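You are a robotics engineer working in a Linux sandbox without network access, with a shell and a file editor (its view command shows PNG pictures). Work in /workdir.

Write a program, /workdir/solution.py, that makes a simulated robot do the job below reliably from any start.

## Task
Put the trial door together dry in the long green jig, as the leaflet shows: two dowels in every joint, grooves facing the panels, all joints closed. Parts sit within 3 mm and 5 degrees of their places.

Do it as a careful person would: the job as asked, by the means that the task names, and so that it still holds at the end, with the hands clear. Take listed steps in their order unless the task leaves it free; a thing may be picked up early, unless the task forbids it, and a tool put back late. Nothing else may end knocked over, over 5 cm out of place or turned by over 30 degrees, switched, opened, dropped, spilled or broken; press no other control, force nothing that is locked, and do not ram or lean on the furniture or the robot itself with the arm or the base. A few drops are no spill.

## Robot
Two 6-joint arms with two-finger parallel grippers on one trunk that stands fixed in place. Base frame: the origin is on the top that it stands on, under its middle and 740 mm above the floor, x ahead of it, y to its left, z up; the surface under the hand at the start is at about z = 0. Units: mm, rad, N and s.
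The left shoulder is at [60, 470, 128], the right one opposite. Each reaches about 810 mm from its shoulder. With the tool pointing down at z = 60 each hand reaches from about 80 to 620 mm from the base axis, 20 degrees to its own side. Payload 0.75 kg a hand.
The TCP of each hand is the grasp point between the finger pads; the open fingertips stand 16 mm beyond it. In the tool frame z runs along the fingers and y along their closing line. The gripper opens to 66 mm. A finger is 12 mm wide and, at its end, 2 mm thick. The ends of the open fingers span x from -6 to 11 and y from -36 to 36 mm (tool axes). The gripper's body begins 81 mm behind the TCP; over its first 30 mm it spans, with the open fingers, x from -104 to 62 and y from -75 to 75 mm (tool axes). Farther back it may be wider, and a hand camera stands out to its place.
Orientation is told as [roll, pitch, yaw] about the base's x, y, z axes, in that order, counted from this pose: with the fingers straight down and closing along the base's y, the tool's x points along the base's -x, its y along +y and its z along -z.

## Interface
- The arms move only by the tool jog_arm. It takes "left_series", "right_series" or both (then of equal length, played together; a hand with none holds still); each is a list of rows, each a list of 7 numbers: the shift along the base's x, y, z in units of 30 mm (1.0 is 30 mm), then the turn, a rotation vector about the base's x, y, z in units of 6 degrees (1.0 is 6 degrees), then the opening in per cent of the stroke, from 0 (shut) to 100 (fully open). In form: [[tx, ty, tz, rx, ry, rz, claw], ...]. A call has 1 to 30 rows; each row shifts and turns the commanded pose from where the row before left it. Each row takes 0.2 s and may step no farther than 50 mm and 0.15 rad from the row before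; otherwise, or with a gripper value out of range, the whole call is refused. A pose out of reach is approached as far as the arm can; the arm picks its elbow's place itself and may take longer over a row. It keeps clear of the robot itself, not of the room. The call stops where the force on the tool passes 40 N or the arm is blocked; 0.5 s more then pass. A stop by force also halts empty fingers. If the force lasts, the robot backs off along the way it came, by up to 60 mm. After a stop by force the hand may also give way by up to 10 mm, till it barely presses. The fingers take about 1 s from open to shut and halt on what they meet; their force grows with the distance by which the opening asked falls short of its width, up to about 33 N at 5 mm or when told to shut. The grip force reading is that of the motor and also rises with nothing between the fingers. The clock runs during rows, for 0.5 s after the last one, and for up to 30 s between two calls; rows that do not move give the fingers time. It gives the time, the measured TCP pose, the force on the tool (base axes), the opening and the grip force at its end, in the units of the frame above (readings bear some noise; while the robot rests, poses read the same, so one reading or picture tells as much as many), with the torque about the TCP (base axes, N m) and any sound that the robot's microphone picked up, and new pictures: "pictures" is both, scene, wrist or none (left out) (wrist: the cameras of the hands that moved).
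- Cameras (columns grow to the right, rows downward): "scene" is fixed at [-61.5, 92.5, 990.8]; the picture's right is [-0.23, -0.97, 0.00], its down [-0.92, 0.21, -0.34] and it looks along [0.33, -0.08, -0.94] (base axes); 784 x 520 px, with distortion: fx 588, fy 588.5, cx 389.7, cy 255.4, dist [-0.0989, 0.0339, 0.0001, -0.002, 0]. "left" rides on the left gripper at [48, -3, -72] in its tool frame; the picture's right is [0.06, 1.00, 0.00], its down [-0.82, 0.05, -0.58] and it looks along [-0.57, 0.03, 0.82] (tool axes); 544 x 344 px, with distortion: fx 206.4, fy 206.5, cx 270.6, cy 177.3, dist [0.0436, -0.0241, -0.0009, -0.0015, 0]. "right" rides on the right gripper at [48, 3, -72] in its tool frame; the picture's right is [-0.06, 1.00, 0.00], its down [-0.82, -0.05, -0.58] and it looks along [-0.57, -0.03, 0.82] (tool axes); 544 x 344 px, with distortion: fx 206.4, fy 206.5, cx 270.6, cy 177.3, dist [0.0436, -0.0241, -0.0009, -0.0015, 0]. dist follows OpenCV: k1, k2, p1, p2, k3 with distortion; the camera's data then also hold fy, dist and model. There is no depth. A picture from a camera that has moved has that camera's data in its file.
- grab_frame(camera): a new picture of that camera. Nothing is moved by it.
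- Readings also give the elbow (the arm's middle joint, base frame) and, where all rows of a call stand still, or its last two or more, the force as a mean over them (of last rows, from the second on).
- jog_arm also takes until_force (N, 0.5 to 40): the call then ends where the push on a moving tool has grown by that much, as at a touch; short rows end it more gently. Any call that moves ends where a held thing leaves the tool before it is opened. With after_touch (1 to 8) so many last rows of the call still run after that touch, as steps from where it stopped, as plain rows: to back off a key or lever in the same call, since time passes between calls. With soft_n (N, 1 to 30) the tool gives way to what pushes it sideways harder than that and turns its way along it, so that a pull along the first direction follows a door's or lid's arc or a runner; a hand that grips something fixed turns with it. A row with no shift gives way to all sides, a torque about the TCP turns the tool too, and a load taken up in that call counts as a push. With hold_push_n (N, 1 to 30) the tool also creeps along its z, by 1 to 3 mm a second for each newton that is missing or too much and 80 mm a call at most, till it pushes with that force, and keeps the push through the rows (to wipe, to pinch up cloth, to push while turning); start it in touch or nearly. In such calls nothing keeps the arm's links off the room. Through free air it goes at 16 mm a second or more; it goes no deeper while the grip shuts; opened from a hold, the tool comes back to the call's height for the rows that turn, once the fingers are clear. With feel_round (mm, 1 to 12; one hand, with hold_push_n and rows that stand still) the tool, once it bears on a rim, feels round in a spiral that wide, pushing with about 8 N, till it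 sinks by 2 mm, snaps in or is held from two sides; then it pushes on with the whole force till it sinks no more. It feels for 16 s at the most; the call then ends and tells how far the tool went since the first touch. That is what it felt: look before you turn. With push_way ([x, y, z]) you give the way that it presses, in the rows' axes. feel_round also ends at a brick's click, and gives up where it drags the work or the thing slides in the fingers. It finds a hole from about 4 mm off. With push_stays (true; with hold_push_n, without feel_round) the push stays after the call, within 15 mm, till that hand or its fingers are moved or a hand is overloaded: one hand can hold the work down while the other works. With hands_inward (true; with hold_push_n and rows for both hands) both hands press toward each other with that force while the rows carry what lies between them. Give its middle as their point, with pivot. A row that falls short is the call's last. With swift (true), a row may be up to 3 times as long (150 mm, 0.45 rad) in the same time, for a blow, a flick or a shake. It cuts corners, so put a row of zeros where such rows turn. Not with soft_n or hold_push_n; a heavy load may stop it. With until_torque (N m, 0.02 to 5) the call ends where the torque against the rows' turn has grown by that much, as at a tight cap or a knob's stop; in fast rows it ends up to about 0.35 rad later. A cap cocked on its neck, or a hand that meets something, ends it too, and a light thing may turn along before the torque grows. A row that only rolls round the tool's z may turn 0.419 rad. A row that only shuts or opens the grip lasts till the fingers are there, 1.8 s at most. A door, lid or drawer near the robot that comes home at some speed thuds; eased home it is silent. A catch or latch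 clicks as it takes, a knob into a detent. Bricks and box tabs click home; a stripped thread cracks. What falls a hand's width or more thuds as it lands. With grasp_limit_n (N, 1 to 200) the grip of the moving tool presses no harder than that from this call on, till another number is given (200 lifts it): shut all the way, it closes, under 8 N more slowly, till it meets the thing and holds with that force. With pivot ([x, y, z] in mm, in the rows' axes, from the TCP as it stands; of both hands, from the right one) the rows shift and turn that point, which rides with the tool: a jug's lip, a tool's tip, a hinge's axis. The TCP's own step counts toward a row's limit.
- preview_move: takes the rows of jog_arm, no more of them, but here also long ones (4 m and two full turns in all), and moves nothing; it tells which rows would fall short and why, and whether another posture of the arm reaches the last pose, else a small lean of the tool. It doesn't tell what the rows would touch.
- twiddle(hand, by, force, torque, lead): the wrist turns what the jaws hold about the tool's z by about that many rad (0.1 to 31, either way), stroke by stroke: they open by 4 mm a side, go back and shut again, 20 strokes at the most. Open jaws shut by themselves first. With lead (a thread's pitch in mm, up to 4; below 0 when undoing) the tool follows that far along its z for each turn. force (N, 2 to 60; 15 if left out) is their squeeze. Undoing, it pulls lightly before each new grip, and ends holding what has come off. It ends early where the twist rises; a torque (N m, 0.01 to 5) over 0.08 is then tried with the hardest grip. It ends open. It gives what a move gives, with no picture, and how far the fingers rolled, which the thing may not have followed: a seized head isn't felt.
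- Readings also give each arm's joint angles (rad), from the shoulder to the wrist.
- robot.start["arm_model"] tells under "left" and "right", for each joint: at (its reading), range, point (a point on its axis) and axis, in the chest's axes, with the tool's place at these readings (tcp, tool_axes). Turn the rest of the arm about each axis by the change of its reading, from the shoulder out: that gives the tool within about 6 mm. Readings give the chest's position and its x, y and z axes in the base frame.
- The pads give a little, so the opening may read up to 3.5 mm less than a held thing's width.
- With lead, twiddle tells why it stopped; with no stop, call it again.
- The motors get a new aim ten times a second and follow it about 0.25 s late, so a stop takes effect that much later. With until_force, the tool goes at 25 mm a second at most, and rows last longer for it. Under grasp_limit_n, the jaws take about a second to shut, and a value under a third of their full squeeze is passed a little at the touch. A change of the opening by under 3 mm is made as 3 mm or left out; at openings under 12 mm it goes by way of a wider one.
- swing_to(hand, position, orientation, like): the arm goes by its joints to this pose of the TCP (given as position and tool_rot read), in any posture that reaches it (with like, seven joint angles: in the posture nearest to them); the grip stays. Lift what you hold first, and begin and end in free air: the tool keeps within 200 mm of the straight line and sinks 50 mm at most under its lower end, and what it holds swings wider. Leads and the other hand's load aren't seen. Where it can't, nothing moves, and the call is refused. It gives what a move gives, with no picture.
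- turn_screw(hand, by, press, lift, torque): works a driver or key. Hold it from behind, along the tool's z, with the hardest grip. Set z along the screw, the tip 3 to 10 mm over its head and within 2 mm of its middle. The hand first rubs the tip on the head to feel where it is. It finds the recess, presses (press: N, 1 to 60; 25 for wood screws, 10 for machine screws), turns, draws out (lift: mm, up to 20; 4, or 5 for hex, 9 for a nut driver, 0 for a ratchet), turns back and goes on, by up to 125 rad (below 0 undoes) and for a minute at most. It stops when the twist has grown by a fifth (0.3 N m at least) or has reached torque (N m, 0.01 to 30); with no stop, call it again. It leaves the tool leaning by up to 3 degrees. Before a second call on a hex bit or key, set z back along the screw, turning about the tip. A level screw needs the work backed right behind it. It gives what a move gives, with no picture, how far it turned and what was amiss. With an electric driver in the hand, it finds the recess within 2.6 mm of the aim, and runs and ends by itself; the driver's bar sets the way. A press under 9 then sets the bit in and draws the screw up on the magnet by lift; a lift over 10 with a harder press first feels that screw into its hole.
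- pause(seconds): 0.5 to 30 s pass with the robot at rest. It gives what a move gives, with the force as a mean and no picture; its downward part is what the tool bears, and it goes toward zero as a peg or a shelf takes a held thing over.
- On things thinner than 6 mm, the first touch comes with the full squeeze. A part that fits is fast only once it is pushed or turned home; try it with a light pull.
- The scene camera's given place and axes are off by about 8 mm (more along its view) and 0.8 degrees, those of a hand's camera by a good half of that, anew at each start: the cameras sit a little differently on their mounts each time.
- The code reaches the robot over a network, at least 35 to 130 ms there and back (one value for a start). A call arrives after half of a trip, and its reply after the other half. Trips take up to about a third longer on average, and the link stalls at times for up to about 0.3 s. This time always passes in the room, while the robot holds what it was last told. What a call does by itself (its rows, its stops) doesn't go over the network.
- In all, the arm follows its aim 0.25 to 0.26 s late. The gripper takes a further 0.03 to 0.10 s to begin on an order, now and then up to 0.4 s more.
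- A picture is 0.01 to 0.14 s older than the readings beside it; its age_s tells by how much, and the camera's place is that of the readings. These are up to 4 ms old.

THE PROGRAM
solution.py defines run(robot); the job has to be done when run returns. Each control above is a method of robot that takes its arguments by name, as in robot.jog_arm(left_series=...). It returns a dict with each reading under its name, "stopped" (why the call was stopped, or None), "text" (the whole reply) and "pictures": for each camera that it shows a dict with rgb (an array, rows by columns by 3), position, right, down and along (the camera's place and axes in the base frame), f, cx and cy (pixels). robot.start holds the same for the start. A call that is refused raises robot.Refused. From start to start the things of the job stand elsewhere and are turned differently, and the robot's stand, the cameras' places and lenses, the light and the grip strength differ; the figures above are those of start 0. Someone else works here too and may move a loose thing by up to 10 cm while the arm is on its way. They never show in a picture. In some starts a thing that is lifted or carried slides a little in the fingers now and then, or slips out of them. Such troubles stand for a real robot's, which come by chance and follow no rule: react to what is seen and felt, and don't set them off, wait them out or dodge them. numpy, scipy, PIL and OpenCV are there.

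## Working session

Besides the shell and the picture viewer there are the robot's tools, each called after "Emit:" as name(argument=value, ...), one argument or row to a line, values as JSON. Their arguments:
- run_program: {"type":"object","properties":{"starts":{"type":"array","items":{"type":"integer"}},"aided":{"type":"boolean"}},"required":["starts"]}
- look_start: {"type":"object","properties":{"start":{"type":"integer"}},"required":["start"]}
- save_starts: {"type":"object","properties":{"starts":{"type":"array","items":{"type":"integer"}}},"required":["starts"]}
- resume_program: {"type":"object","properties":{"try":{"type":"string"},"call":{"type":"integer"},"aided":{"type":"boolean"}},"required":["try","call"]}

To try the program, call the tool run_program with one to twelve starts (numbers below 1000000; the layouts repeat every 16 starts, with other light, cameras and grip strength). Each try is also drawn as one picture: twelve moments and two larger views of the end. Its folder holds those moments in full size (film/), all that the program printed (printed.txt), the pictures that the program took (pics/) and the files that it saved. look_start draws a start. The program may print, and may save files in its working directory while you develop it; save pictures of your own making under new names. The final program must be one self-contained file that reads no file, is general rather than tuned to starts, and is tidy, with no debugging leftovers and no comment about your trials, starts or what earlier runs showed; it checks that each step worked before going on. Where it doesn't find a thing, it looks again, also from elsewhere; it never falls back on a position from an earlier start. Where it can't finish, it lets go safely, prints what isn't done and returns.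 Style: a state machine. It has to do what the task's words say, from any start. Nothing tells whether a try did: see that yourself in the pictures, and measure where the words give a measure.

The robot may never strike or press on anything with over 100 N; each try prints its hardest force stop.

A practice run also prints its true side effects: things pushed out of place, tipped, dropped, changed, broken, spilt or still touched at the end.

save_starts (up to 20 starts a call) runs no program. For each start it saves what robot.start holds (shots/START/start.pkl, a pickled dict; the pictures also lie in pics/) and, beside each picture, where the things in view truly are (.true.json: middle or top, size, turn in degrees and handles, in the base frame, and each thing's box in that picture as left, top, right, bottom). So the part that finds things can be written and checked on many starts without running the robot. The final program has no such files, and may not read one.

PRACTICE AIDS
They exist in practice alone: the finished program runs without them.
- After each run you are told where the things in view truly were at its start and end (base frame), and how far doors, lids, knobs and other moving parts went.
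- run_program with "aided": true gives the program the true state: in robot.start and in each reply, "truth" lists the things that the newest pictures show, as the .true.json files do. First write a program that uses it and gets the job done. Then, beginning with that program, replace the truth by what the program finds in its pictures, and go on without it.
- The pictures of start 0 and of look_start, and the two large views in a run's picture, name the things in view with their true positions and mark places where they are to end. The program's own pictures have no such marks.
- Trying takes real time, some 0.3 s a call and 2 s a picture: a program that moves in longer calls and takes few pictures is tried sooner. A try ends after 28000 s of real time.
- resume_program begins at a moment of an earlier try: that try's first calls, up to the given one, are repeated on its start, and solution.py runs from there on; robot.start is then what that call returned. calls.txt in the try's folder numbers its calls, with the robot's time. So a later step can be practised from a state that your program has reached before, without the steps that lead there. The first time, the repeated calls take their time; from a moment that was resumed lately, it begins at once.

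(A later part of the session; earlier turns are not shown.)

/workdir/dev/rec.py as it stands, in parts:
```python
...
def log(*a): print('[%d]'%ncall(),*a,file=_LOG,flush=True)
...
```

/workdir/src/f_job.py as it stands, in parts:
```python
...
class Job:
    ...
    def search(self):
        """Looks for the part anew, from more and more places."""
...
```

```bash
cd /workdir && cat src/b_shapes.py && cat src/d_find.py
```

```text
# ------------------------------------------------------------------------------------ shapes
# A shape's origin is the middle of its underside: x is through the door, y along it and z up.

THICK, WIDE, GROOVE_DEEP = 12.0, 42.0, 5.0
RAIL_LONG, RAIL_HIGH, UPRIGHT_LONG = 346.0, 42.0, 180.0
PANEL_THICK, PANEL_WIDE, PANEL_HIGH = 5.0, 118.0, 189.0
DOWEL_THICK, DOWEL_LONG = 6.0, 35.0
JOINTS, HOLES = (152.0, 0.0, -152.0), (10.0, -10.0)
RAIL_BORE, UPRIGHT_BORE = 15.0, 20.0
JIG_PLATE, JIG_FLOOR, JIG_TOP = 9.0, 12.0, 36.0
HOLDER_FLOOR, HOLDER_TOP = 5.0, 36.0
RACK_TOP, RACK_FLOOR, RACK_PITCH = 20.0, 8.0, 28.0

BENCH, WOOD, GREEN, WHITE, GREY, SAGE, HOLE, BEECH, VAGUE, BACKDROP = range(10)
COLOURS = np.array([(165, 125, 95), (195, 142, 80), (110, 150, 115), (240, 232, 222), (160, 152, 145),
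                    (145, 170, 130), (40, 30, 20), (230, 190, 140), (0, 0, 0), (165, 125, 95)], float)


def box(paint, x, y, z):
    """Each extent is a pair of limits, or one number for a half width about zero."""
    return np.array([np.sort(e) if np.ndim(e) else (-e, e) for e in (x, y, z)], float).T, paint


def hole(y, z):
    return y, z - 0.05, z + 0.05, DOWEL_THICK / 2, HOLE


class Shape:
    """Boxes and upright cylinders (y, bottom, top, radius, paint), with points along their edges."""

    def __init__(self, paint, boxes=(), pegs=()):
        self.paint, self.boxes, self.pegs = paint, list(boxes), list(pegs)
        limits = [b for b, _ in boxes] + [box(0, r, (y - r, y + r), (a, b))[0] for y, a, b, r, _ in pegs]
        self.limits = np.array([np.min(limits, (0, 1)), np.max(limits, (0, 1))])
        self.size = self.limits[1] - self.limits[0]
        self.footprint = np.ptp([b for b, p in boxes if p == paint] or limits, (0, 1))[:2]
        self.corners = np.stack(np.meshgrid(*self.limits.T), -1).reshape(-1, 3)
        points, ways = [], []
        for (low, high), _ in boxes:
            for axis in range(3):
                count = int((high - low)[axis] / 1.5)
                for u, v in ((0, 0), (0, 1), (1, 0), (1, 1)):
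                    share = np.c_[(np.arange(count) + 0.5) / max(count, 1), np.full((count, 2), (u, v))]
                    points.append(low + np.roll(share, axis, 1) * (high - low))
                    ways.append(np.tile(np.eye(3)[axis], (count, 1)))
        ring = np.array([rot(Z * a) @ X for a in np.arange(24) * 15 * DEG])
        for y, _, top, radius, colour in pegs:
            if colour == HOLE:
                points.append(ring * radius + (0, y, top))
                ways.append(np.cross(Z, ring))
        self.points = np.vstack(points + [np.zeros((0, 3))])
        self.ways = np.vstack(ways + [np.zeros((0, 3))])

    def distance(self, points):
        return box_distance(points - self.limits.mean(0), self.size / 2)

    def edges(self, eye):
        """Points on the edges and their directions; a dowel's outline depends on the eye's place."""
        points, ways = [self.points], [self.ways]
        for y, bottom, top, radius, colour in self.pegs:
            if colour == HOLE:
                continue
            toward = (eye - y * Y) * (1, 1, 0)
            half = np.arccos(min(radius / norm(toward), 1))
            heights = np.arange(bottom + 1, top - 0.5, 0.7)[:, None]
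            for angle in (half, -half):
                points.append(y * Y + rot(Z * angle) @ unit(toward) * radius * 1.001 + heights * Z)
                ways.append(np.tile(Z, (len(heights), 1)))
            ring = np.array([rot(Z * a) @ unit(toward) for a in np.linspace(-1.2, 1.2, 9)])
            for level, sign in ((top, -1), (top, 1), (bottom, 1)):
                points.append(sign * ring * radius + (0, y, level))
                ways.append(np.cross(Z, ring))
        return np.vstack(points), np.vstack(ways)

    def cast(self, eye, rays):
        """For each ray: how far along it the shape is hit, the paint there and the face's axis."""
        slope = 1 / np.where(np.abs(rays) < 1e-9, 1e-9, rays)
        depth, paint, face = np.full(len(rays), np.inf), np.zeros(len(rays), int), np.zeros(len(rays), int)

        def slabs(limits, rows):
            a, b = (limits[0] - eye) * slope[rows], (limits[1] - eye) * slope[rows]
            return np.minimum(a, b), np.maximum(a, b)

        def enter(near, far, colour):
            first = near.max(1)
            hit = (first < far.min(1)) & (first > 0) & (first < depth[rows])
            depth[rows[hit]], paint[rows[hit]], face[rows[hit]] = first[hit], colour, near.argmax(1)[hit]

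        near, far = slabs(self.limits, slice(None))
        rows = np.flatnonzero(np.maximum(near.max(1), 0) < far.min(1))
        if len(rows):
            for limits, colour in self.boxes:
                enter(*slabs(limits, rows), colour)
            for y, bottom, top, radius, colour in self.pegs:
                near, far = slabs(np.array([bottom * Z, top * Z]), rows)
                flat, off = rays[rows, :2], eye[:2] - (0, y)
                a, b = (flat**2).sum(1) + 1e-12, flat @ off
                root = np.sqrt(np.maximum(b * b - a * (off @ off - radius**2), 0))
                near[:, :2], far[:, :2] = ((-b - root) / a)[:, None], ((-b + root) / a)[:, None]
                enter(near, far, colour)
        return depth, paint, face


def rail_shape(groove_up):
    half, floor = RAIL_LONG / 2, RAIL_HIGH - GROOVE_DEEP
    cheeks = [box(WHITE, (3 * s, 6 * s), half, (0, RAIL_HIGH)) for s in (1, -1)]
    if not groove_up:
        return Shape(WHITE, cheeks + [box(WHITE, 3, half, (GROOVE_DEEP, RAIL_HIGH))])
    return Shape(WHITE, cheeks + [box(GREY, 3, half, (0, floor))],
                 [hole(y + dy, floor) for y in JOINTS for dy in HOLES])


def upright_shape(grooves):
    """A muntin has two grooves; a stile has one, on its +y side."""
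    half = WIDE / 2
    core = (-half + GROOVE_DEEP * (grooves == 2), half - GROOVE_DEEP)
    cheeks = [box(WHITE, (3 * s, 6 * s), half, (0, UPRIGHT_LONG)) for s in (1, -1)]
    return Shape(WHITE, cheeks + [box(WHITE, 3, core, (0, UPRIGHT_LONG))],
                 [hole(y, UPRIGHT_LONG) for y in HOLES])


JIG = Shape(GREEN, [box(GREEN, 20.2, 200.2, (JIG_PLATE, JIG_TOP)), box(WOOD, 39.5, 200.2, (0, JIG_PLATE))]
            + [box(VAGUE, x, y, (JIG_TOP, JIG_TOP + 0.1))
               for x, y in ((8.3, 175), (20, (174, 177.5)), (20, (-174, -177.5)))])
RACK = Shape(WOOD, [box(WOOD, 12, 175.5, (0, RACK_TOP))])
FULL_RACK = Shape(WOOD, RACK.boxes, [(RACK_PITCH * (i - 5.5), RACK_TOP, RACK_FLOOR + DOWEL_LONG - 0.7, DOWEL_THICK / 2,
                                      BEECH) for i in range(12)])
LOWER_RAIL, UPPER_RAIL = rail_shape(True), rail_shape(False)
STILE, MUNTIN = upright_shape(1), upright_shape(2)
ANY_UPRIGHT = Shape(WHITE, [box(WHITE, THICK / 2, WIDE / 2, (0, UPRIGHT_LONG))], STILE.pegs)
PANEL = Shape(SAGE, [box(SAGE, PANEL_THICK / 2, PANEL_WIDE / 2, (0, PANEL_HIGH))])
DOWEL = Shape(BEECH, pegs=[(0, 0.7, DOWEL_LONG - 0.7, DOWEL_THICK / 2, BEECH)])

# The outline of the finger on the +y side as its camera sees it, from the pad's plane, in tool axes.
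FINGER = np.array([(15.5, 14.6, -20), (8.2, 0.7, 16), (8.2, 0, 16), (-2, 0, 16), (-13.2, 3.1, -20)])
FINGERTIP = np.array([3.0, 0, 16])


def finger_outline(sign, opening):
    return (FINGER + Y * opening / 2) * (1, sign, 1)


# Rows of balls (centre and radius) that cover a finger and the rest of the hand, in tool axes.
FINGER_BALLS = np.vstack([np.linspace(*row) for row in (
    ((1, 1.5, 13.5, 3), (-12, 13, -45, 11), 10), ((5, 1.5, 13.5, 3), (14, 13, -45, 11), 10),
    ((1, 9, -25, 8), (1, 14, -70, 13), 4), ((-12, 14, -65, 13), (14, 14, -65, 13), 2))])
HAND_BALLS = np.vstack([np.linspace(*row) for row in (
    ((-10, -65, -92, 13), (-10, 65, -92, 13), 9), ((10, -65, -92, 13), (10, 65, -92, 13), 9),
    ((53, 0, -81, 15), (25, 0, -100, 12), 3), ((-30, 0, -125, 34), (-80, 0, -128, 34), 3),
    ((0, 0, -125, 38), (0, 0, -HAND, 38), 4))])


def arm_balls(hand, q, opening):
    """Balls in the base frame that cover an arm."""
    tool, middle = forward(hand, q)[0], elbow(hand, q)
    finger = FINGER_BALLS + (0, opening / 2, 0, 0)
    balls = np.vstack([finger, finger * (1, -1, 1, 1), HAND_BALLS])
    balls[:, :3] = apply(tool, balls[:, :3])
    return np.vstack([balls, np.linspace(balls[-1], (*middle, 42), 9),
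                      np.linspace((*middle, 50), (*shoulder(hand), 60), 6)])

# ---------------------------------------------------------------------------- finding things

CELL = 3.0
BENCH_GRID = np.stack(np.meshgrid(np.arange(30, 660, CELL), np.arange(-500, 500, CELL), 0, indexing="ij"), -1)[:, :, 0]
UNSURE = (4, 4, 3, 0.01, 0.015, 0.04)


def paint_map(world, picture, paint):
    """How much each pixel has the colour of a paint, judged against the colour of the bench."""
    spots = picture.pixels(apply(inv(world.camera(picture)[0]), BENCH_GRID[:150:5, ::5]))
    shown = picture.shows(spots)
    if shown.sum() < 20:
        return None
    colour = (picture.tones[1] - np.median(sample(picture.tones[1], spots)[shown], 0))[..., 1:]
    wanted = (tone(COLOURS[paint]) - tone(COLOURS[BENCH]))[1:]
    strength = np.clip(colour @ wanted / (wanted @ wanted) * 2.5 - 0.4, 0, 1)
    return np.float32(strength * np.clip((unit(colour) @ unit(wanted) - 0.86) / 0.08, 0, 1))


def footprints(world, pictures, shape, heights, count):
    """The likeliest places on the bench for a block of a shape's paint and footprint that fills these heights."""
    size, (total, views) = shape.footprint, np.zeros((2,) + BENCH_GRID.shape[:2], np.float32)
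    for picture in pictures:
        view, painted = inv(world.camera(picture)[0]), paint_map(world, picture, shape.paint)
        if painted is None:
            continue
        known = picture.cover(0 * painted, [apply(view @ world.place(b), b.shape.corners) for b in world.bodies])
        for height in heights:
            spots = picture.pixels(apply(view, BENCH_GRID + height * Z))
            shown = picture.shows(spots) * (1 - sample(known, spots))
            total += shown * np.log(0.1 + sample(painted, spots))
            views += shown
    filled = np.exp((total + 0.3 * np.log(0.3)) / (views + 0.3))
    reach = int((norm(size) / 2 + 18) / CELL)
    around = np.moveaxis(np.mgrid[-reach:reach + 1, -reach:reach + 1], 0, -1) * CELL
    best, angles = np.zeros((2,) + filled.shape)
    for angle in np.arange(0, np.pi, 2 * CELL / max(size)):
        outside = (np.abs(around @ rot(Z * angle)[:2, :2]) - np.divide(size, 2)).max(-1)
        inner, ring = np.clip(0.5 - outside / CELL, 0, 1), (outside > 3) & (outside < 15)
        score = cv2.filter2D(filled, -1, np.float32(inner / inner.sum() - 1.2 * ring / ring.sum()))
        angles[score > best] = angle
        best = np.maximum(best, score)
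    places = []
    while len(places) < count and best.max() > 0.02:
        cell = np.unravel_index(best.argmax(), best.shape)
        places.append(pose(BENCH_GRID[cell], rot(Z * angles[cell])))
        best[(np.abs(apply(inv(places[-1]), BENCH_GRID)[..., :2]) < np.divide(size, 2) + 15).all(-1)] = 0
    return places


def find_standing(world, pictures, shapes, count=1, spread=UNSURE):
    """Adds up to so many things of like shapes to the world, those that the pictures bear out best."""
    _, long, high = shapes[0].size
    foot, veiled = (0, 0) if shapes[0] in (JIG, RACK) else (HOLDER_FLOOR, min(HOLDER_TOP, 0.53 * high))

    def fit(shape, place, doubt):
        body = world.add(shape, place, doubt)
        body.veiled = veiled
        sizes = [len(world.outline(picture, body)[0]) * world.random.uniform(0.3, 1) for picture in pictures]
        agreement(world, [pictures[k] for k in np.argsort(sizes)[::-1]], body)
        return body

    heights = np.linspace(max(veiled, 0.4 * high), foot + high - 3, 3)
    guesses = footprints(world, pictures, shapes[0], heights, count + 5)
    before, fits, found = world.state(), [], []
    for guess, shape, twist in product(guesses, shapes, (0, 8, -8)):
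        body = fit(shape, guess @ pose(foot * Z, rot(Z * twist / long)), spread)
        place = world.place(body)
        if abs(place[2, 3] - foot) < 9 and place[2, 2] > np.cos(4 * DEG):
            fits.append((agreement(world, pictures, body, need=np.inf), shape, place))
        world.restore(before)
    for score, shape, place in sorted(fits, key=lambda fit: -fit[0]):
        vacant = all(b.shape.distance(apply(inv(world.place(b)) @ place, high / 2 * Z)) > 8 for b in world.bodies)
        if vacant and score > 0.45: log('   fit', shape.size, fmt(place), int(score * 100))
        if vacant and score > (0.62 if long == RAIL_LONG else 0.5) and len(found) < count:
            found.append(fit(shape, place, np.multiply(spread, 0.25)))
    return found


def agreement(world, pictures, body, need=0.5, floor=20):
    """The share of a body's outline that the pictures show, marked down if little of it is in view."""
    shares, counts = np.array([world.observe(picture, body, need) for picture in pictures]).T
    return shares @ counts / (counts.sum() + floor)


def calibrate(world, pictures, bodies):
    """Fits fixed things to the pictures of one camera, in several orders because a first fit may mislead."""
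    def fit(first):
        for picture, body in product(pictures[first:] + pictures[:first], bodies):
            world.observe(picture, body)
        return np.mean([agreement(world, pictures, body, need=np.inf) for body in bodies])

    return world.best_of(fit, range(5))


def track(world, pictures, body, spread, about=(0, 0, 0), steady=False):
    """Fits a body that has likely moved by a spread about a point of it; unless it is steady, maybe much farther."""
    def fit(scale):
        world.loosen(body, np.multiply(spread, abs(scale)), about)
        share = agreement(world, pictures[::np.sign(scale)], body, floor=1)
        return share - caution * np.log(abs(scale)), share, scale

    caution = 0.08 if body.shape is DOWEL else 0.03  # a dowel is easily taken for the next one
    _, share, scale = world.best_of(fit, (1,) if steady else (1, 5, -5, 25, -25))
    if scale != 1: log('    wider', body.shape.size[1], scale, round(share, 2))
    return share


def shade(world, pictures, body, points, beside):
    """How bright points of a body are against those to either side of them, in the view where they are darkest."""
    ratios = [1.0]
    for picture, slip in product(pictures, (-0.3, 0, 0.3)):
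        camera = world.camera(picture)[0]
        seen = apply(world.view(picture, body)[0], np.array(points) + np.outer(slip + np.array([0, 1, -1]), beside)[:, None])
        spots = picture.pixels(seen)
        clear = world.cast(camera[:3, 3], seen[0] @ camera[:3, :3].T)[0] > 1 - 8 / seen[0, :, 2]
        clear &= picture.shows(spots).all(0) & (norm(spots[1] - spots[2], axis=1) > 4)
        if clear.sum() >= 2:
            light = sample(picture.sharp, spots)[:, clear].mean((1, 2)) + 5
            ratios.append(light[0] / light[1:].min())
    return min(ratios)
```

```bash
cd /workdir && cat src/c_vision.py; cat dev/go.py dev/go2.py dev/rec.py dev/mk.py
```

```text
# ------------------------------------------------------------------------------------ vision

ALL_ROUND = unit(np.mgrid[-1:2, -1:2, -1:2].reshape(3, -1).T)


def tone(rgb):
    """Brightness and two colour contrasts, as logarithms: light and colour cast only shift them."""
    mix = np.float32([[0.2, 1.5, 0], [0.2, -1.5, 1.5], [0.2, 0, -1.5]])
    return np.log(np.asarray(rgb, np.float32) + 12) @ mix


def sample(image, spots):
    """The image's values at a two-dimensional array of pixel places."""
    return cv2.remap(image, spots.astype(np.float32), None, cv2.INTER_LINEAR, borderMode=cv2.BORDER_REPLICATE)


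def rise(change, steps):
    """The part of changes in tone that goes the expected way; where none is expected, any way counts."""
    return np.where(steps.any(-1), (change * steps).sum(-1), norm(change, axis=-1))


class Picture:
    """A camera's picture, with the arms' postures and openings at that time."""

    def __init__(self, camera, data, reply):
        self.rgb, self.hand = np.ascontiguousarray(data["rgb"]), camera if camera in SIDE else None
        self.q = {hand: read_posture(reply, hand) for hand in SIDE}
        self.opening = {hand: reply[hand + "_grip_width"] for hand in SIDE}
        self.focal = np.array([data["f"], data.get("fy", data["f"])])
        self.centre = np.array([data["cx"], data["cy"]])
        self.dist = np.array(data.get("dist", np.zeros(5)), float)
        axes = np.array([data["right"], data["down"], data["along"]]).T
        self.told = pose(data["position"], Rotation.from_matrix(axes).as_matrix())
        self.sharp = cv2.GaussianBlur(self.rgb.astype(np.float32), (0, 0), 0.6)
        self.tones = {blur: tone(cv2.GaussianBlur(self.sharp, (0, 0), blur)) for blur in (1, 2)}
        self.free = None

    def cover(self, image, hulls):
        """Fills in the outlines of convex sets of points that are given in the camera's axes."""
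        for hull in hulls:
            points = hull[hull[:, 2] > 10]
            if len(points):
                cv2.fillConvexPoly(image, cv2.convexHull(np.int32(np.round(self.pixels(points)))), 1)
        return image

    def shows(self, spots):
        u, v = np.moveaxis(np.round(spots).astype(int), -1, 0)
        return self.free[np.clip(v, 0, self.free.shape[0] - 1), np.clip(u, 0, self.free.shape[1] - 1)]

    def pixels(self, points):
        """Where points that are given in the camera's axes appear."""
        x, y = np.moveaxis(points[..., :2] / np.maximum(points[..., 2:], 1e-3), -1, 0)
        k1, k2, p1, p2, k3 = self.dist
        r2 = np.minimum(x * x + y * y, 2.9)
        scale = 1 + r2 * (k1 + r2 * (k2 + r2 * k3)) + 2 * np.clip(p1 * y + p2 * x, -0.05, 0.05)
        return np.stack([x * scale + p2 * r2, y * scale + p1 * r2], -1) * self.focal + self.centre

    def rays(self, spots):
        matrix = np.diag([*self.focal, 1.0])
        matrix[:2, 2] = self.centre
        flat = cv2.undistortPointsIter(spots.reshape(-1, 1, 2), matrix, self.dist, None, None, (3, 25, 1e-3))
        return np.c_[flat[:, 0], np.ones(len(flat))]

    def contrast(self, spots, normals, steps, blur):
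        """How well edges at these places (one row for each guess) show the expected steps in tone."""
        reach = normals * (blur + 0.5)
        change = sample(self.tones[blur], spots + reach) - sample(self.tones[blur], spots - reach)
        return np.where(self.shows(spots), np.tanh(rise(change, steps) / 0.25), 0.15).mean(-1)

    def find_edges(self, spots, normals, steps, reach):
        """For each spot: how far along its normal the expected edge lies, and whether there is one."""
        offsets = np.arange(-np.ceil(reach) - 1.5, np.ceil(reach) + 1.6, 0.5)
        line = spots[:, None] + normals[:, None] * offsets[:, None]
        along = normals[:, None, ::-1] * (1, -1)
        profile = sum(sample(self.sharp, line + along * k) for k in (-0.8, 0, 0.8)) / 3
        tones = tone(profile)
        step = rise(tones[:, 5:-1] - tones[:, 1:-5], steps[:, None])
        slope = norm(profile[:, 3:-1] - profile[:, 1:-3], axis=2)
        before, here, after = slope[:, :-2], slope[:, 1:-1], slope[:, 2:]
        peak = (here >= before) & (here > after) & (here > 5) & (step > 0.04)
        score = peak * np.minimum(step, 0.25) * np.exp(-0.5 * (offsets[3:-3] / reach) ** 2)
        best = np.arange(len(spots)), score.argmax(1)
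        fine = (before - after)[best] / np.minimum((before - 2 * here + after)[best], -1e-6)
        return offsets[3:-3][best[1]] + 0.25 * np.clip(fine, -1, 1), score[best] > 0


class Unknown:
    """Six numbers of the filter's state: a pose, corrected in its own axes, or six joint errors."""

    def __init__(self, value, first):
        self.value, self.rows = value, slice(first, first + 6)

    def corrected(self, change):
        d = change[self.rows]
        return self.value + d if self.value.ndim == 1 else self.value @ pose(d[:3], rot(d[3:]))


class Body:
    """A thing of the job.  Its place is given in the axes of its bearer: a hand, a body or None for the bench."""

    def __init__(self, shape, place, bearer):
        self.shape, self.place, self.bearer = shape, place, bearer
        self.veiled = 0.0  # a holder may hide it up to this height


class World:
    """What is known of the things, of the arms' errors and of the cameras' mounts."""

    OFFSET = np.array([1.2, 1.2, 1.2, 3, 3, 3]) * DEG
    DRIFT = np.array([0.06, 0.06, 0.06, 0.1, 0.1, 0.1]) * DEG
    JITTER = np.array([0.035, 0.035, 0.04, 0.06, 0.06, 0.06]) * DEG

    def __init__(self, scene, mounts, postures):
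        self.unknowns, self.cov, self.bodies = [], np.zeros((0, 0)), []
        self.random = np.random.default_rng(0)
        self.q = dict(postures)
        self.scene = self.unknown(scene, np.zeros(6))
        self.mount = {h: self.unknown(mounts[h], [4, 4, 6] + [0.3 * DEG] * 3) for h in SIDE}
        self.errors = {h: [self.unknown(np.zeros(6), spread) for spread in (self.OFFSET, self.DRIFT, self.JITTER)]
                       for h in SIDE}

    def unknown(self, value, spread):
        self.unknowns.append(Unknown(value, len(self.cov)))
        self.cov = np.pad(self.cov, (0, 6))
        self.cov[-6:, -6:] = np.diag(np.square(spread))
        return self.unknowns[-1]

    def add(self, shape, place, spread, bearer=None):
        self.bodies.append(Body(shape, self.unknown(place, spread), bearer))
        return self.bodies[-1]

    def state(self):
        return {u: u.value for u in self.unknowns}, self.cov.copy(), dict(self.q), list(self.bodies)

    def restore(self, state):
        values, cov, q, bodies = state
        self.unknowns, self.cov, self.q, self.bodies = list(values), cov.copy(), dict(q), list(bodies)
        for unknown, value in values.items():
            unknown.value = value

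    def best_of(self, fit, options):
        """Tries a fit with each option, keeps the outcome of the one that scores best and tells that score."""
        before, outcomes = self.state(), []
        for option in options:
            outcomes.append((fit(option), self.state()))
            self.restore(before)
        score, state = max(outcomes, key=lambda outcome: outcome[0])
        self.restore(state)
        return score

    def fade(self, unknown, keep, added):
        self.cov[unknown.rows] *= np.reshape(keep, (-1, 1))
        self.cov[:, unknown.rows] *= keep
        self.cov[unknown.rows, unknown.rows] += added

    def moved(self, hand, q):
        """Takes a new posture of an arm; its small errors change with the way it has gone."""
        if np.array_equal(q, self.q[hand]):
            return
        _, drift, jitter = self.errors[hand]
        change = np.abs(q - self.q[hand])
        for error, spread, keep in ((drift, self.DRIFT, np.exp(-norm(change) / 0.5 - change / 0.05)),
                                    (jitter, self.JITTER, np.exp(-change / 0.001))):
            error.value = error.value * keep
            self.fade(error, keep, np.diag(spread**2 * (1 - keep**2)))
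        self.q[hand] = q

    def loosen(self, body, spread, about=(0, 0, 0), keep=1.0):
        """Allows that a body has shifted and turned, in its own axes, about a point of it."""
        A = adjoint(pose(about))
        self.fade(body.place, keep, A @ np.diag(np.square(spread)) @ A.T)

    def put(self, body, bearer, place, spread, about=(0, 0, 0)):
        """Hands a body over to a new bearer, in whose axes the place is given."""
        body.bearer, body.place.value, body.veiled = bearer, place, 0.0
        self.loosen(body, spread, about, keep=0.0)

    def turn_about(self, body):
        """Gives a body the axes of its twin that is turned half round."""
        body.place.value = body.place.value @ HALF_TURN
        self.fade(body.place, np.array([-1.0, -1, 1, -1, -1, 1]), 0.0)

    def joint_error(self, hand):
        return sum(error.value for error in self.errors[hand])

    def tool(self, hand):
        return forward(hand, self.q[hand] + self.joint_error(hand))[0]

    def place(self, body):
        """The pose of a body or of any other bearer in the base frame."""
        if isinstance(body, Body):
            return self.place(body.bearer) @ body.place.value
        return self.tool(body) if body else np.eye(4)

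    def chain(self, bearer, unknown):
        """A pose in the base frame, and its twist for a change of each number of the state."""
        T, A = np.eye(4), np.zeros((6, len(self.cov)))
        if isinstance(bearer, Body):
            T, A = self.chain(bearer.bearer, bearer.place)
        elif bearer:
            T, axes = forward(bearer, self.q[bearer] + self.joint_error(bearer))
            for error in self.errors[bearer]:
                A[:, error.rows] = axes
        T = T @ unknown.value
        A[:, unknown.rows] = adjoint(T)
        return T, A

    def camera(self, picture):
        for hand in SIDE:
            self.moved(hand, picture.q[hand])
        return self.chain(picture.hand, self.mount.get(picture.hand, self.scene))

    def mask(self, picture):
        """Marks the pixels that the robot does not cover."""
        robot, view = np.zeros(picture.rgb.shape[:2], np.uint8), inv(self.camera(picture)[0])
        for hand, opening in picture.opening.items():
            if hand != picture.hand:
                balls = arm_balls(hand, self.q[hand] + self.joint_error(hand), opening)[:, None]
                picture.cover(robot, apply(view, balls[..., :3]) + balls[..., 3:] * ALL_ROUND)
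                continue
            for sign in (1, -1):
                line = picture.pixels(apply(inv(self.mount[hand].value), finger_outline(sign, opening)))
                base, low = line[0] - (0, 6), line[-1] + 3 * (line[-1] - line[-2])
                outline = [base + (sign * 600, 0), base, *line, low, low + (sign * 600, 0)]
                cv2.fillPoly(robot, [np.int32(np.round(outline))], 1)
        robot[[0, -1]] = robot[:, [0, -1]] = 1
        picture.free = cv2.dilate(robot, cv2.getStructuringElement(cv2.MORPH_ELLIPSE, (7, 7))) == 0
        return picture

    def view(self, picture, body):
        """A body's pose in the camera's axes, and its twist in its own axes for each number of the state."""
        (camera, by_camera), (place, by_place) = self.camera(picture), self.chain(body.bearer, body.place)
        return inv(camera) @ place, adjoint(inv(place)) @ (by_place - by_camera)

    def cast(self, eye, rays):
        """Depth, paint and unsigned normal of what the rays hit."""
        depth = np.where(rays[:, 2] < -1e-3, (eye[2] + 5) / np.maximum(-rays[:, 2], 1e-3), 1e6)
        x, y, _ = (eye + rays * depth[:, None]).T
        paint = np.where((x > 0) & (x < 490) & (np.abs(y) < 480), BENCH, BACKDROP)
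        normal = np.tile(Z, (len(rays), 1))
        for body in self.bodies:
            T = self.place(body)
            far, colour, face = body.shape.cast(apply(inv(T), eye), rays @ T[:3, :3])
            hit = far < depth
            depth[hit], paint[hit] = far[hit], colour[hit]
            normal[hit] = 0.3 if body.shape is DOWEL else np.abs(T[:3, face[hit]].T)
        return depth, paint, normal

    def outline(self, picture, body):
        """The points on a body's edges that should show well, with their normals and steps in tone.

        The step is zero where it cannot be foreseen: at a dowel, before the backdrop, between two upright faces.
        """
        camera, view = self.camera(picture)[0], self.view(picture, body)[0]
        points, ways = body.shape.edges(inv(view)[:3, 3])
        seen = apply(view, points)
        spots = picture.pixels(seen)
        along = picture.pixels(apply(view, points + 0.2 * ways)) - spots
        normals = unit(along)[:, ::-1] * (1, -1)
        rows = np.flatnonzero((seen[:, 2] > 20) & (norm(seen[:, :2], axis=1) < 1.5 * seen[:, 2])
                              & picture.shows(spots))
        rows = rows[self.cast(camera[:3, 3], seen[rows] @ camera[:3, :3].T)[0] > 1 - 0.3 / seen[rows, 2]]
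        cells = np.c_[np.round(spots[rows] / (1.5 if body.shape is DOWEL else 2.5)), np.round(ways[rows])]
        rows = rows[np.unique(cells, axis=0, return_index=True)[1]]
        if not len(rows):
            return points[rows], normals[rows], np.zeros((0, 3))
        beside = spots[rows] + normals[rows] * np.array([-2.2, -0.3, 0.3, 2.2])[:, None, None]
        _, paint, facing = self.cast(camera[:3, 3], picture.rays(beside) @ camera[:3, :3].T)
        looks = np.c_[tone(COLOURS[paint] * (0.55 + 0.45 * facing[:, 2:])), 0.15 * facing[:, :2]]
        paint, changes = paint.reshape(4, -1), np.diff(looks.reshape(4, -1, 5), axis=0)
        before, size, after = norm(changes, axis=2)
        good = (size > 0.12) & (np.maximum(before, after) < 0.6 * size) & (paint != VAGUE).all(0)
        good &= apply(camera, seen[rows])[:, 2] > body.veiled + 3
        steps = changes[1, :, :3]
        foreseen = (norm(steps, axis=1) > 0.12) & ~np.isin(paint[1:3], (BACKDROP, BEECH)).any(0)
        foreseen &= (paint[1:3] != SAGE).all(0) | (paint[1:3] == BENCH).any(0)
        return points[rows[good]], normals[rows[good]], (unit(steps) * foreseen[:, None])[good]

    @staticmethod
    def flow(picture, view, points):
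        """Where a body's points appear, and how that changes with a twist of the body."""
        spots = picture.pixels(apply(view, points))
        moved = np.stack([points + 0.01 * e for e in np.eye(3)] + [points + np.cross(1e-4 * e, points)
                                                                   for e in np.eye(3)])
        change = (picture.pixels(apply(view, moved)) - spots) / np.repeat([0.01, 1e-4], 3)[:, None, None]
        return spots, np.moveaxis(change, 0, -1)

    def search(self, picture, spots, flow, normals, steps, cov):
        """The twist, among those that the filter allows, that lays the outline best on the picture."""
        rows = self.random.permutation(len(spots))[:400]
        spots, flow, normals, steps = spots[rows], flow[rows], normals[rows], steps[rows]
        root = np.linalg.cholesky(cov + 1e-14 * np.eye(6))
        flow = np.float32(flow @ root).reshape(-1, 6).T
        guesses = self.random.normal(size=(2500, 6)) * self.random.uniform(0.2, 1.5, (2500, 1))
        for blur in (2, 2, 2, 1, 1, 1):
            moved = np.float32(spots) + (np.float32(guesses) @ flow).reshape(len(guesses), -1, 2)
            score = picture.contrast(moved, np.float32(normals), steps, blur) - 0.004 * (guesses**2).sum(1)
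            best = guesses[np.argsort(-score)[:20]]
            scatter = self.random.normal(size=(300, 20)) @ (best - best.mean(0)) / 8
            guesses = np.vstack([best, best[self.random.integers(0, 6, 300)] + scatter])
        return root @ best[0]

    def observe(self, picture, body, need=0.5):
        """Fits a body to a picture.  Tells the share of its outline that was found, and the outline's size.

        The filter takes the fit only if that share is as large as needed.
        """
        view, A = self.view(picture, body)
        start = [Unknown(u.value, u.rows.start) for u in self.unknowns]
        gain, shift = self.cov @ A.T, np.zeros(6)
        cov = A @ gain
        points, normals, steps = self.outline(picture, body)
        if len(points) < 8:
            return 0.0, 0
        slack = adjoint(pose(points.mean(0))) * np.repeat([0.1, 0.001], 3)
        cov += slack @ slack.T
        spots, flow = self.flow(picture, view, points)
        doubt = np.sqrt(np.percentile(np.einsum("nik,kl,nil->n", flow, cov, flow), 80))

        def settle(twist):
            change = gain @ np.linalg.solve(cov, twist)
            for unknown, was in zip(self.unknowns, start):
                unknown.value = was.corrected(change)

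        if doubt > 1.3:
            shift = self.search(picture, spots, flow, normals, steps, cov)
        for reach in (3, 2, 1.5):
            if doubt > 1.3 and reach != 2:
                settle(shift)
                points, normals, steps = self.outline(picture, body)
                if len(points) < 8:
                    settle(0 * shift)
                    return 0.0, 0
            spots, flow = self.flow(picture, view @ pose(shift[:3], rot(shift[3:])), points)
            offset, found = picture.find_edges(spots, normals, steps, reach)
            J = np.einsum("ni,nik->nk", normals, flow)
            target = offset + J @ shift
            for _ in range(6):
                weight = found / (1 + ((target - J @ shift) / (0.3 * reach)) ** 2) / 0.8**2
                information = J.T @ (J * weight[:, None])
                shift = np.linalg.solve(information + inv(cov), J.T @ (weight * target))
        share = np.mean(found & (np.abs(target - J @ shift) < 0.8))
        settle(shift * (share >= need))
        if share >= need:
            self.cov -= gain @ np.linalg.solve(np.eye(6) + information @ cov, information) @ gain.T
            self.cov = (self.cov + self.cov.T) / 2
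        return share, len(points)

    def see_fingers(self, picture):
        """Finds how a camera sits on its hand from the outline of the open fingers."""
        mount, share = self.mount[picture.hand], np.linspace(0.15, 0.85, 12)[:, None]
        points, ways, signs = [], [], []
        for sign in (1, -1):
            back, ridge, front, rear, low = finger_outline(sign, picture.opening[picture.hand])
            for a, b in (((back + ridge) / 2, ridge), (front, rear), (rear, (rear + low) / 2)):
                points.append(a + share * (b - a))
                ways.append(np.tile(sign * unit(b - a), (len(share), 1)))
        points, ways = np.vstack(points), np.vstack(ways)
        view, A = inv(mount.value), -adjoint(mount.value)
        gain = self.cov[:, mount.rows] @ A.T
        cov = A @ gain[mount.rows] + np.diag(np.repeat([0.1, 0.002], 3) ** 2)
        spots, flow = self.flow(picture, view, points)
        normals = unit(picture.pixels(apply(view, points + ways)) - spots)[:, ::-1] * (-1, 1)
        steps = np.tile(np.float32([1, 0, 0]), (len(points), 1))
        picture.free = np.ones(picture.rgb.shape[:2], bool)
        shift = self.search(picture, spots, flow, normals, steps, cov)
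        for reach in (3, 2, 1.5):
            spots, flow = self.flow(picture, view @ pose(shift[:3], rot(shift[3:])), points)
            offset, found = picture.find_edges(spots, normals, steps, reach)
            J = np.einsum("ni,nik->nk", normals, flow)
            target = offset + J @ shift
            for _ in range(6):
                weight = found / (1 + ((target - J @ shift) / (0.3 * reach)) ** 2) / 0.8**2
                information = J.T @ (J * weight[:, None])
                shift = np.linalg.solve(information + inv(cov), J.T @ (weight * target))
        share = np.mean(found & (np.abs(target - J @ shift) < 0.8))
        if share >= 0.6:
            change = gain @ np.linalg.solve(cov, shift)
            for unknown in self.unknowns:
                unknown.value = unknown.corrected(change)
            self.cov -= gain @ np.linalg.solve(np.eye(6) + information @ cov, information) @ gain.T
        return share


@recorded
def run(robot):
    if 'RESUME' in globals():
        job=resume(robot)
        if 'time_s' in robot.start: job.rig.take(robot.start)
    else: job=Job(robot)
    try: job.run()
    finally:
        print('state',job.state,job.piece and job.piece.name,'done',len(job.done))
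PEEK=True; CAP=1500
@recorded
def run(robot):
    job=resume(robot)
    if 'time_s' in robot.start: job.rig.take(robot.start)
    job.todo=[p for p in job.todo if p not in job.done]
    try: job.run()
    finally:
        print('state',job.state,job.piece and job.piece.name,'done',len(job.done))


import pickle, time, traceback, io, base64, zlib
np.set_printoptions(precision=2,suppress=True,linewidth=200)
_LOG=open('log.txt','w')
_REC=[]
_BASE=[0]
_T0=[0]; CAP=4800
def ncall(): return _BASE[0]+len(_REC)-1
def log(*a): print('[%d]'%ncall(),*a,file=_LOG,flush=True)
def fmt(T): return '%s %s'%(np.round(T[:3,3],1),np.round(Rotation.from_matrix(T[:3,:3]).as_euler('xyz',degrees=True),2))
def fd(d): return np.round(np.r_[d[:3],d[3:]/DEG],2)
def extra(t): return [l for l in t.split('\n') if not l.startswith(('left_','right_','chest','time_s')) and 'joints allow' not in l]
class Recorder:
    def __init__(s,robot): s._r=robot; s.start=robot.start; s.Refused=robot.Refused; _REC.append(('start',{},robot.start))
    def __getattr__(s,n):
        def f(**k):
            if len(_REC)<3: _T0[0]=time.time()
            if time.time()-_T0[0]>CAP: raise SystemError('real time is up')
            r=getattr(s._r,n)(**k); _REC.append((n,k,r))
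            if r.get('stopped'): log('STOP',r['stopped'][:150])
            return r
        return f
class _P(pickle.Pickler):
    def persistent_id(s,o):
        if isinstance(o,Recorder): return 'ROBOT'
        if isinstance(o,Shape) or (isinstance(o,type) and o.__module__==Shape.__module__):
            return next(k for k,v in globals().items() if v is o)
def dumps(o):
    b=io.BytesIO(); _P(b).dump(o); return zlib.compress(b.getvalue(),1)
_CK={}
def save(o,name=''):
    _CK[ncall()]=dumps(o); log('CHECKPOINT',name)
def resume(robot):
    class U(pickle.Unpickler):
        def persistent_load(s,k): return robot if k=='ROBOT' else globals()[k]
    _BASE[0]=RESUME[0]
    return U(io.BytesIO(zlib.decompress(base64.b64decode(RESUME[1])))).load()
def _pack():
    out=[]
    for n,k,r in _REC:
        r=dict(r); r['pictures']={c:dict(p,rgb=cv2.imencode('.png',np.ascontiguousarray(p['rgb']))[1]) for c,p in (r.get('pictures') or {}).items()}
        out.append((n,k,r))
    for name,o in (('rec',out),('ck',(_BASE[0],_CK))):
        b=pickle.dumps(o)
        for i in range(0,len(b),30000000): open('%s.%02d'%(name,i//30000000),'wb').write(b[i:i+30000000])
def recorded(main):
    def run(robot):
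        t0=time.time()
        try: main(Recorder(robot))
        except Exception: log(traceback.format_exc()); print(traceback.format_exc()[-300:])
        log('real',time.time()-t0); _pack()
    return run
PEEK=False
def peek(job):
    if PEEK and job.piece.support.shape is not LOWER_RAIL or job.piece.shape is UPPER_RAIL:
        for h in (OTHER[job.hand],job.hand): job.rig.robot.grab_frame(camera=h)
        save(job)
"""mk.py script [try call]: builds solution.py from src, the recorder and a dev script."""
import sys,glob,pickle,base64
s=''.join(open(f).read() for f in sorted(glob.glob('/workdir/src/[a-z]_*.py')))
if len(sys.argv)>1:
    s+=open('/workdir/dev/rec.py').read()+open(sys.argv[1]).read()
if len(sys.argv)>2:
    ck=pickle.loads(b''.join(open(f,'rb').read() for f in sorted(glob.glob(f'/workdir/runs/{sys.argv[2]}/ck.*'))))[1]; n=int(sys.argv[3])
    s+='\nRESUME=(%d,%r)\n'%(n,base64.b64encode(ck[n]))
open('/workdir/solution.py','w').write(s); compile(s,'solution','exec')
```

```bash
cd /workdir && grep -n "press\|CHECKPOINT [a-z]\|TROUBLE\|RESULT\|left at\|pushed\|seen\|lower" runs/035_start27/log.txt | cut -d: -f2- | cut -c1-130 | tail -75
```

```text
[1120] CHECKPOINT poise dowel in the right stile t=2275
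[1123] CHECKPOINT lower dowel in the right stile t=2278
[1124]   lower [ 0.21  0.35 18.26  0.    0.73  0.05] [-1.89 -2.74 -0.09]
[1125]   lower 0 [ 0.35  0.38 16.4  -0.21  0.85  0.09] [ 0.37 -0.11  8.45]
[1125] CHECKPOINT push dowel in the right stile t=2282
[1127] CHECKPOINT release dowel in the right stile t=2285
[1129] CHECKPOINT check dowel in the right stile t=2288
[1131]   RESULT dowel in the right stile [ 0.39  0.29 16.19 -0.13  0.5  -0.01] 0.87 1.1
[1131] CHECKPOINT press dowel in the right stile t=2288
[1139]   press right 3.0 0.0 10 [ 1.42  1.15 15.48] [-0.76 -1.39 11.87]
[1142]   press right 3.0 0.0 14 [ 0.28  0.44 15.25] [-4.28 -6.21 11.76]
[1145]   press right 3.0 0.0 18 [ 0.64  0.72 14.88] [-5.09 -8.32 13.46]
[1148]   press right 3.0 0.0 21 [ 0.94  1.   14.55] [ 3.16  3.92 30.22]
[1151]   press right 3.0 0.0 24 [ 0.34  0.14 13.86] [-5.08 -8.11 17.72]
[1154]   press right 3.0 0.0 25 [-0.54 -0.24 13.32] [-3.06 -4.86 21.8 ]
[1157]   press right 3.0 0.0 25 [-0.78 -0.34 12.7 ] [-4.98 -7.2  19.96]
[1160]   press right 3.0 0.0 25 [ 0.39 -0.47 12.33] [-3.65 -6.09 21.11]
[1163]   press right 3.0 0.0 25 [ 1.67 -0.06 11.47] [ 2.92  2.42 30.05]
[1166]   press right 3.0 0.0 25 [ 1.71 -0.19 10.92] [-0.63 -1.77 24.06]
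[1169]   press right 3.0 0.0 25 [ 0.22 -0.6  10.36] [-3.66 -5.43 21.02]
[1172]   press right 3.0 0.0 25 [ 0.17 -0.42  9.97] [ 0.06 -0.35 25.78]
[1176]   left at [-0.1   0.25 11.35]
[1178] TROUBLE press the part does not go home
[1178] CHECKPOINT revisit dowel in the right stile t=2379
[1178] CHECKPOINT check dowel in the right stile t=2379
[1180]   RESULT dowel in the right stile [ 0.16  0.1   9.35 -0.04  0.38 -0.01] 0.69 0.2
[1180] CHECKPOINT press dowel in the right stile t=2379
[1186]   press right 3.0 0.0 10 [ 1.55 -0.59 10.15] [-0.82 -2.47 13.05]
[1189]   press right 3.0 0.0 14 [ 2.17 -0.09 10.08] [ 1.45  0.26 19.39]
[1192]   press right 3.0 0.0 18 [ 1.74 -0.07  9.33] [ 0.5  -2.11 21.47]
[1195]   press right 3.0 0.0 21 [ 1.3  -0.52  6.85] [-0.44 -2.47 21.07]
[1198]   press right 3.0 0.0 24 [ 1.39 -0.19  5.57] [ 2.13  0.5  27.68]
[1201]   press right 3.0 0.0 27 [ 2.55 -0.5   0.66] [ 3.89  1.05 31.47]
[1204]   press right 3.0 0.0 28 [ 0.63 -0.85  0.71] [-1.77 -4.98 30.81]
[1208]   left at [ 0.22 -0.02  1.27]
[1210] CHECKPOINT check dowel in the right stile t=2436
[1212]   RESULT dowel in the right stile [ 0.21  0.08  0.09 -0.16  0.52 -0.01] 0.88 0.1
[1212] CHECKPOINT choose dowel in the right stile t=2436
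[1212] CHECKPOINT reach top rail t=2436
[1216] CHECKPOINT grasp top rail t=2452
[1218] CHECKPOINT hoist top rail t=2457
[1221] CHECKPOINT carry top rail t=2461
[1228] CHECKPOINT poise top rail t=2480
[1238] CHECKPOINT lower top rail t=2493
[1239]   lower [ 0.38 -0.48 13.04 -0.2   0.96 -0.22] [-4.83 -8.61 -2.3 ]
[1240]   lower 0 [ 0.62 -0.1  12.82 -0.1   1.01 -0.21] [-3.06 -6.92  4.93]
[1240] CHECKPOINT push top rail t=2498
[1241]   pushed [-3.37 -2.28 10.84 -0.16  0.08  0.14] [-3.33 -2.21] [-2.09 -3.23 -0.1 ]
[1244]   seen [-4.01  6.13 11.01  0.09  0.52  0.1 ]
[1252] CHECKPOINT release top rail t=2518
[1254] CHECKPOINT check top rail t=2521
[1256]   RESULT top rail [ 0.93 -0.41 10.64  0.5  -1.6   0.04] 0.93 0.2
[1256] CHECKPOINT press top rail t=2521
[1268]   press right 7.7 -152.0 10 [-0.36  0.94  9.66] [ 0.41  1.01 11.93]
[1271]   press right 7.7 -152.0 14 [-0.23  1.63  9.46] [ 0.47  0.38 17.37]
[1274]   press right 7.7 -152.0 18 [-0.03  1.75  8.89] [ 0.56  0.67 18.75]
[1277]   press right 7.7 -152.0 21 [-0.53 -0.21  8.36] [-4.89 -6.06 15.83]
[1280]   press right 7.7 -152.0 24 [-1.69 -0.22  8.25] [-2.58 -2.85 20.98]
[1284]   left at [-1.03  0.38  8.87]
[1297]   press left 3.0 152.0 10 [ 3.21 -2.06  9.63] [-0.83  1.04  9.16]
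[1300]   press left 3.0 152.0 14 [ 4.89 -1.44  8.09] [-0.58  2.23 13.89]
[1303]   press left 3.0 152.0 18 [ 4.26 -1.58  7.29] [ 0.5   0.38 22.76]
[1306]   press left 3.0 152.0 21 [ 3.79 -1.83  7.  ] [ 1.06  0.98 23.99]
[1309]   press left 3.0 152.0 24 [ 2.32 -1.12  6.45] [-4.85  4.64 18.38]
[1312]   press left 3.0 152.0 27 [ 1.49 -1.12  6.17] [ 0.9   0.27 27.84]
[1315]   press left 3.0 152.0 30 [ 2.07 -0.61  3.49] [ 1.33 -0.18 26.72]
[1319]   left at [ 2.12 -1.21  4.36]
[1331]   press right 6.1 -152.0 10 [8.29 0.08 9.35] [ 2.07  1.12 18.75]
[1334]   press right 6.1 -152.0 14 [6.79 0.02 8.83] [-0.72 -1.51 15.68]
[1337]   press right 6.1 -152.0 18 [5.26 0.66 8.17] [-5.44 -8.3  12.59]
[1340]   press right 6.1 -152.0 21 [3.28 0.49 7.86] [-6.13 -8.46 14.72]
[1343]   press right 6.1 -152.0 24 [4.47 0.26 7.48] [ 3.34  1.92 32.37]
[1346]   press right 6.1 -152.0 27 [ 3.34 -0.12  6.88] [ 1.12  0.51 30.12]
  File "solution.py", line 1608, in press
    log('  press', hand, round(tip[0], 1), spot[1], force, off, rig.force(hand)); peek(self)
```

```bash
cd /workdir && cat > dev/pf.py <<'E'
"""pf.py RUN [regex]: per piece the press rounds as force:height"""
import sys,re,glob
pat=sys.argv[2] if len(sys.argv)>2 else '.'
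for d in sorted(glob.glob('/workdir/runs/%s_start*'%sys.argv[1])):
    try: L=open(d+'/log.txt').read().split('\n')
    except Exception: continue
    name=None; out=[]
    for l in L:
        m=re.search(r'CHECKPOINT press (.*) t=',l)
        if m: name=m[1]; out.append([name])
        m=re.search(r'  press (\w+) (\S+) (\S+) (\d+) \[\s*(\S+)\s+(\S+)\s+([-\d.]+)\s*\] \[\s*(\S+)\s+(\S+)\s+([-\d.]+)',l)
        if m and out: out[-1].append('%s:%.0f'%(m[4],float(m[7])))
    print(d[-7:],' | '.join(' '.join(o[1:]) for o in out if re.search(pat,o[0])))
E
python3 dev/pf.py 033 'dowel under' | cut -c1-260; echo; python3 dev/pf.py 033 '^(right stile|muntin|left stile)' | cut -c1-260
```

```text
start16 10:12 14:10 18:5 21:2 24:2 | 10:12 14:10 18:8 21:3 24:1 26:1 | 10:8 14:2 18:1 | 10:10 14:4 18:2 21:1 24:1 | 10:12 14:9 18:4 21:2 24:2 | 10:11 14:10 18:10 21:3 24:2 26:2
start17 10:10 14:8 18:4 21:2 24:2 | 10:12 14:11 18:10 21:5 24:2 26:2 | 10:12 14:6 18:3 21:1 24:1 | 10:10 14:5 18:1 21:1 24:1 | 10:9 14:1 18:0 | 10:7 14:1 18:1
start19 10:11 14:6 18:1 21:1 | 10:11 14:11 18:8 21:3 24:1 26:0 | 10:10 14:3 18:1 21:1 | 10:4 14:1 18:1 | 10:11 14:10 18:8 21:2 24:2 | 10:12 14:10 18:7 21:2 24:1
start20 10:9 14:2 18:2 21:2 | 10:11 14:7 18:2 21:2 | 10:12 14:4 18:1 21:1 | 10:7 14:1 18:1 | 10:10 14:4 18:1 21:1 | 10:10 14:9 18:2 21:1 24:1
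start21 10:10 14:7 18:1 21:1 | 10:11 14:8 18:5 21:1 24:1 | 10:10 14:4 18:1 | 10:10 14:6 18:1 21:1 | 10:10 14:5 18:2 21:1 24:1 | 10:11 14:10 18:4 21:1 24:1
start22 10:13 14:12 18:10 21:10 24:4 26:2 26:2 | 10:14 14:10 18:4 21:2 24:2 | 10:14 14:10 18:4 21:2 24:2 | 10:14 14:14 18:10 21:4 24:2 26:2 | 10:12 14:9 18:2 21:1 | 10:14 14:10 18:3 21:1 24:1
start23 10:11 14:6 18:2 21:2 | 10:14 14:11 18:9 21:7 24:4 26:2 26:1 | 10:11 14:5 18:2 21:1 24:1 | 10:11 14:5 18:1 21:1 | 10:11 14:9 18:4 21:2 24:1
start24 10:11 14:6 18:1 21:1 | 10:12 14:10 18:4 21:2 24:2 | 10:12 14:7 18:1 21:1 24:1 | 10:13 14:13 18:10 21:3 24:1 26:1 | 10:11 14:5 18:2 21:2 | 10:11 14:5 18:2 21:2 24:2
start26 10:14 14:12 18:10 21:9 24:4 26:2 26:2 | 10:13 14:10 18:6 21:1 24:1 | 10:7 14:1 18:1 | 10:10 14:6 18:1 21:1 | 10:10 14:4 18:1 21:1 | 10:11 14:10 18:5 21:2 24:1
start27 10:12 14:10 18:7 21:3 24:2 26:1 | 10:11 14:8 18:3 21:1 24:1 | 10:12 14:8 18:2 21:1 24:1 | 10:11 14:9 18:3 21:1 24:1 | 10:10 14:3 18:2 21:2 | 10:9 14:3 18:2 21:2
start28 10:14 14:11 18:9 21:3 24:2 26:2 | 10:11 14:7 18:2 21:2 | 10:12 14:10 18:3 21:2 24:2 | 10:12 14:10 18:4 21:2 24:2 26:2 | 10:10 14:2 18:2 | 10:12 14:9 18:3 21:2 24:2
start30 10:10 14:4 18:1 21:1 | 10:10 14:8 18:3 21:1 24:1 | 10:7 14:3 18:1 21:1 | 10:8 14:1 18:1 | 10:10 14:2 18:2 | 10:13 14:7 18:4 21:2 24:2

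start16 10:14 14:10 18:4 21:1 | 10:10 14:3 18:1
start17 10:9 14:7 18:2 21:1 24:1 | 10:14 14:8 18:0
start19 10:12 14:7 18:1 | 10:13 14:13 18:7 21:0
start20 10:11 14:4 18:-0 | 10:13 14:9 18:0
start21 10:6 14:2 18:0
start22 10:5 14:0 | 10:13 14:4 18:1 | 10:13 14:8 18:0
start23 
start24 10:4 14:0 | 10:15 14:12 18:11 21:5 24:0
start26 10:13 14:11 18:4 21:0 | 10:15 14:14 18:11 21:7 24:-0
start27 10:14 14:12 18:11 21:7 24:2 26:0 | 10:11 14:0 | 10:12 14:7 18:1 21:1
start28 10:8 14:4 18:0
start30 10:4 14:0 | 10:10 14:0
```

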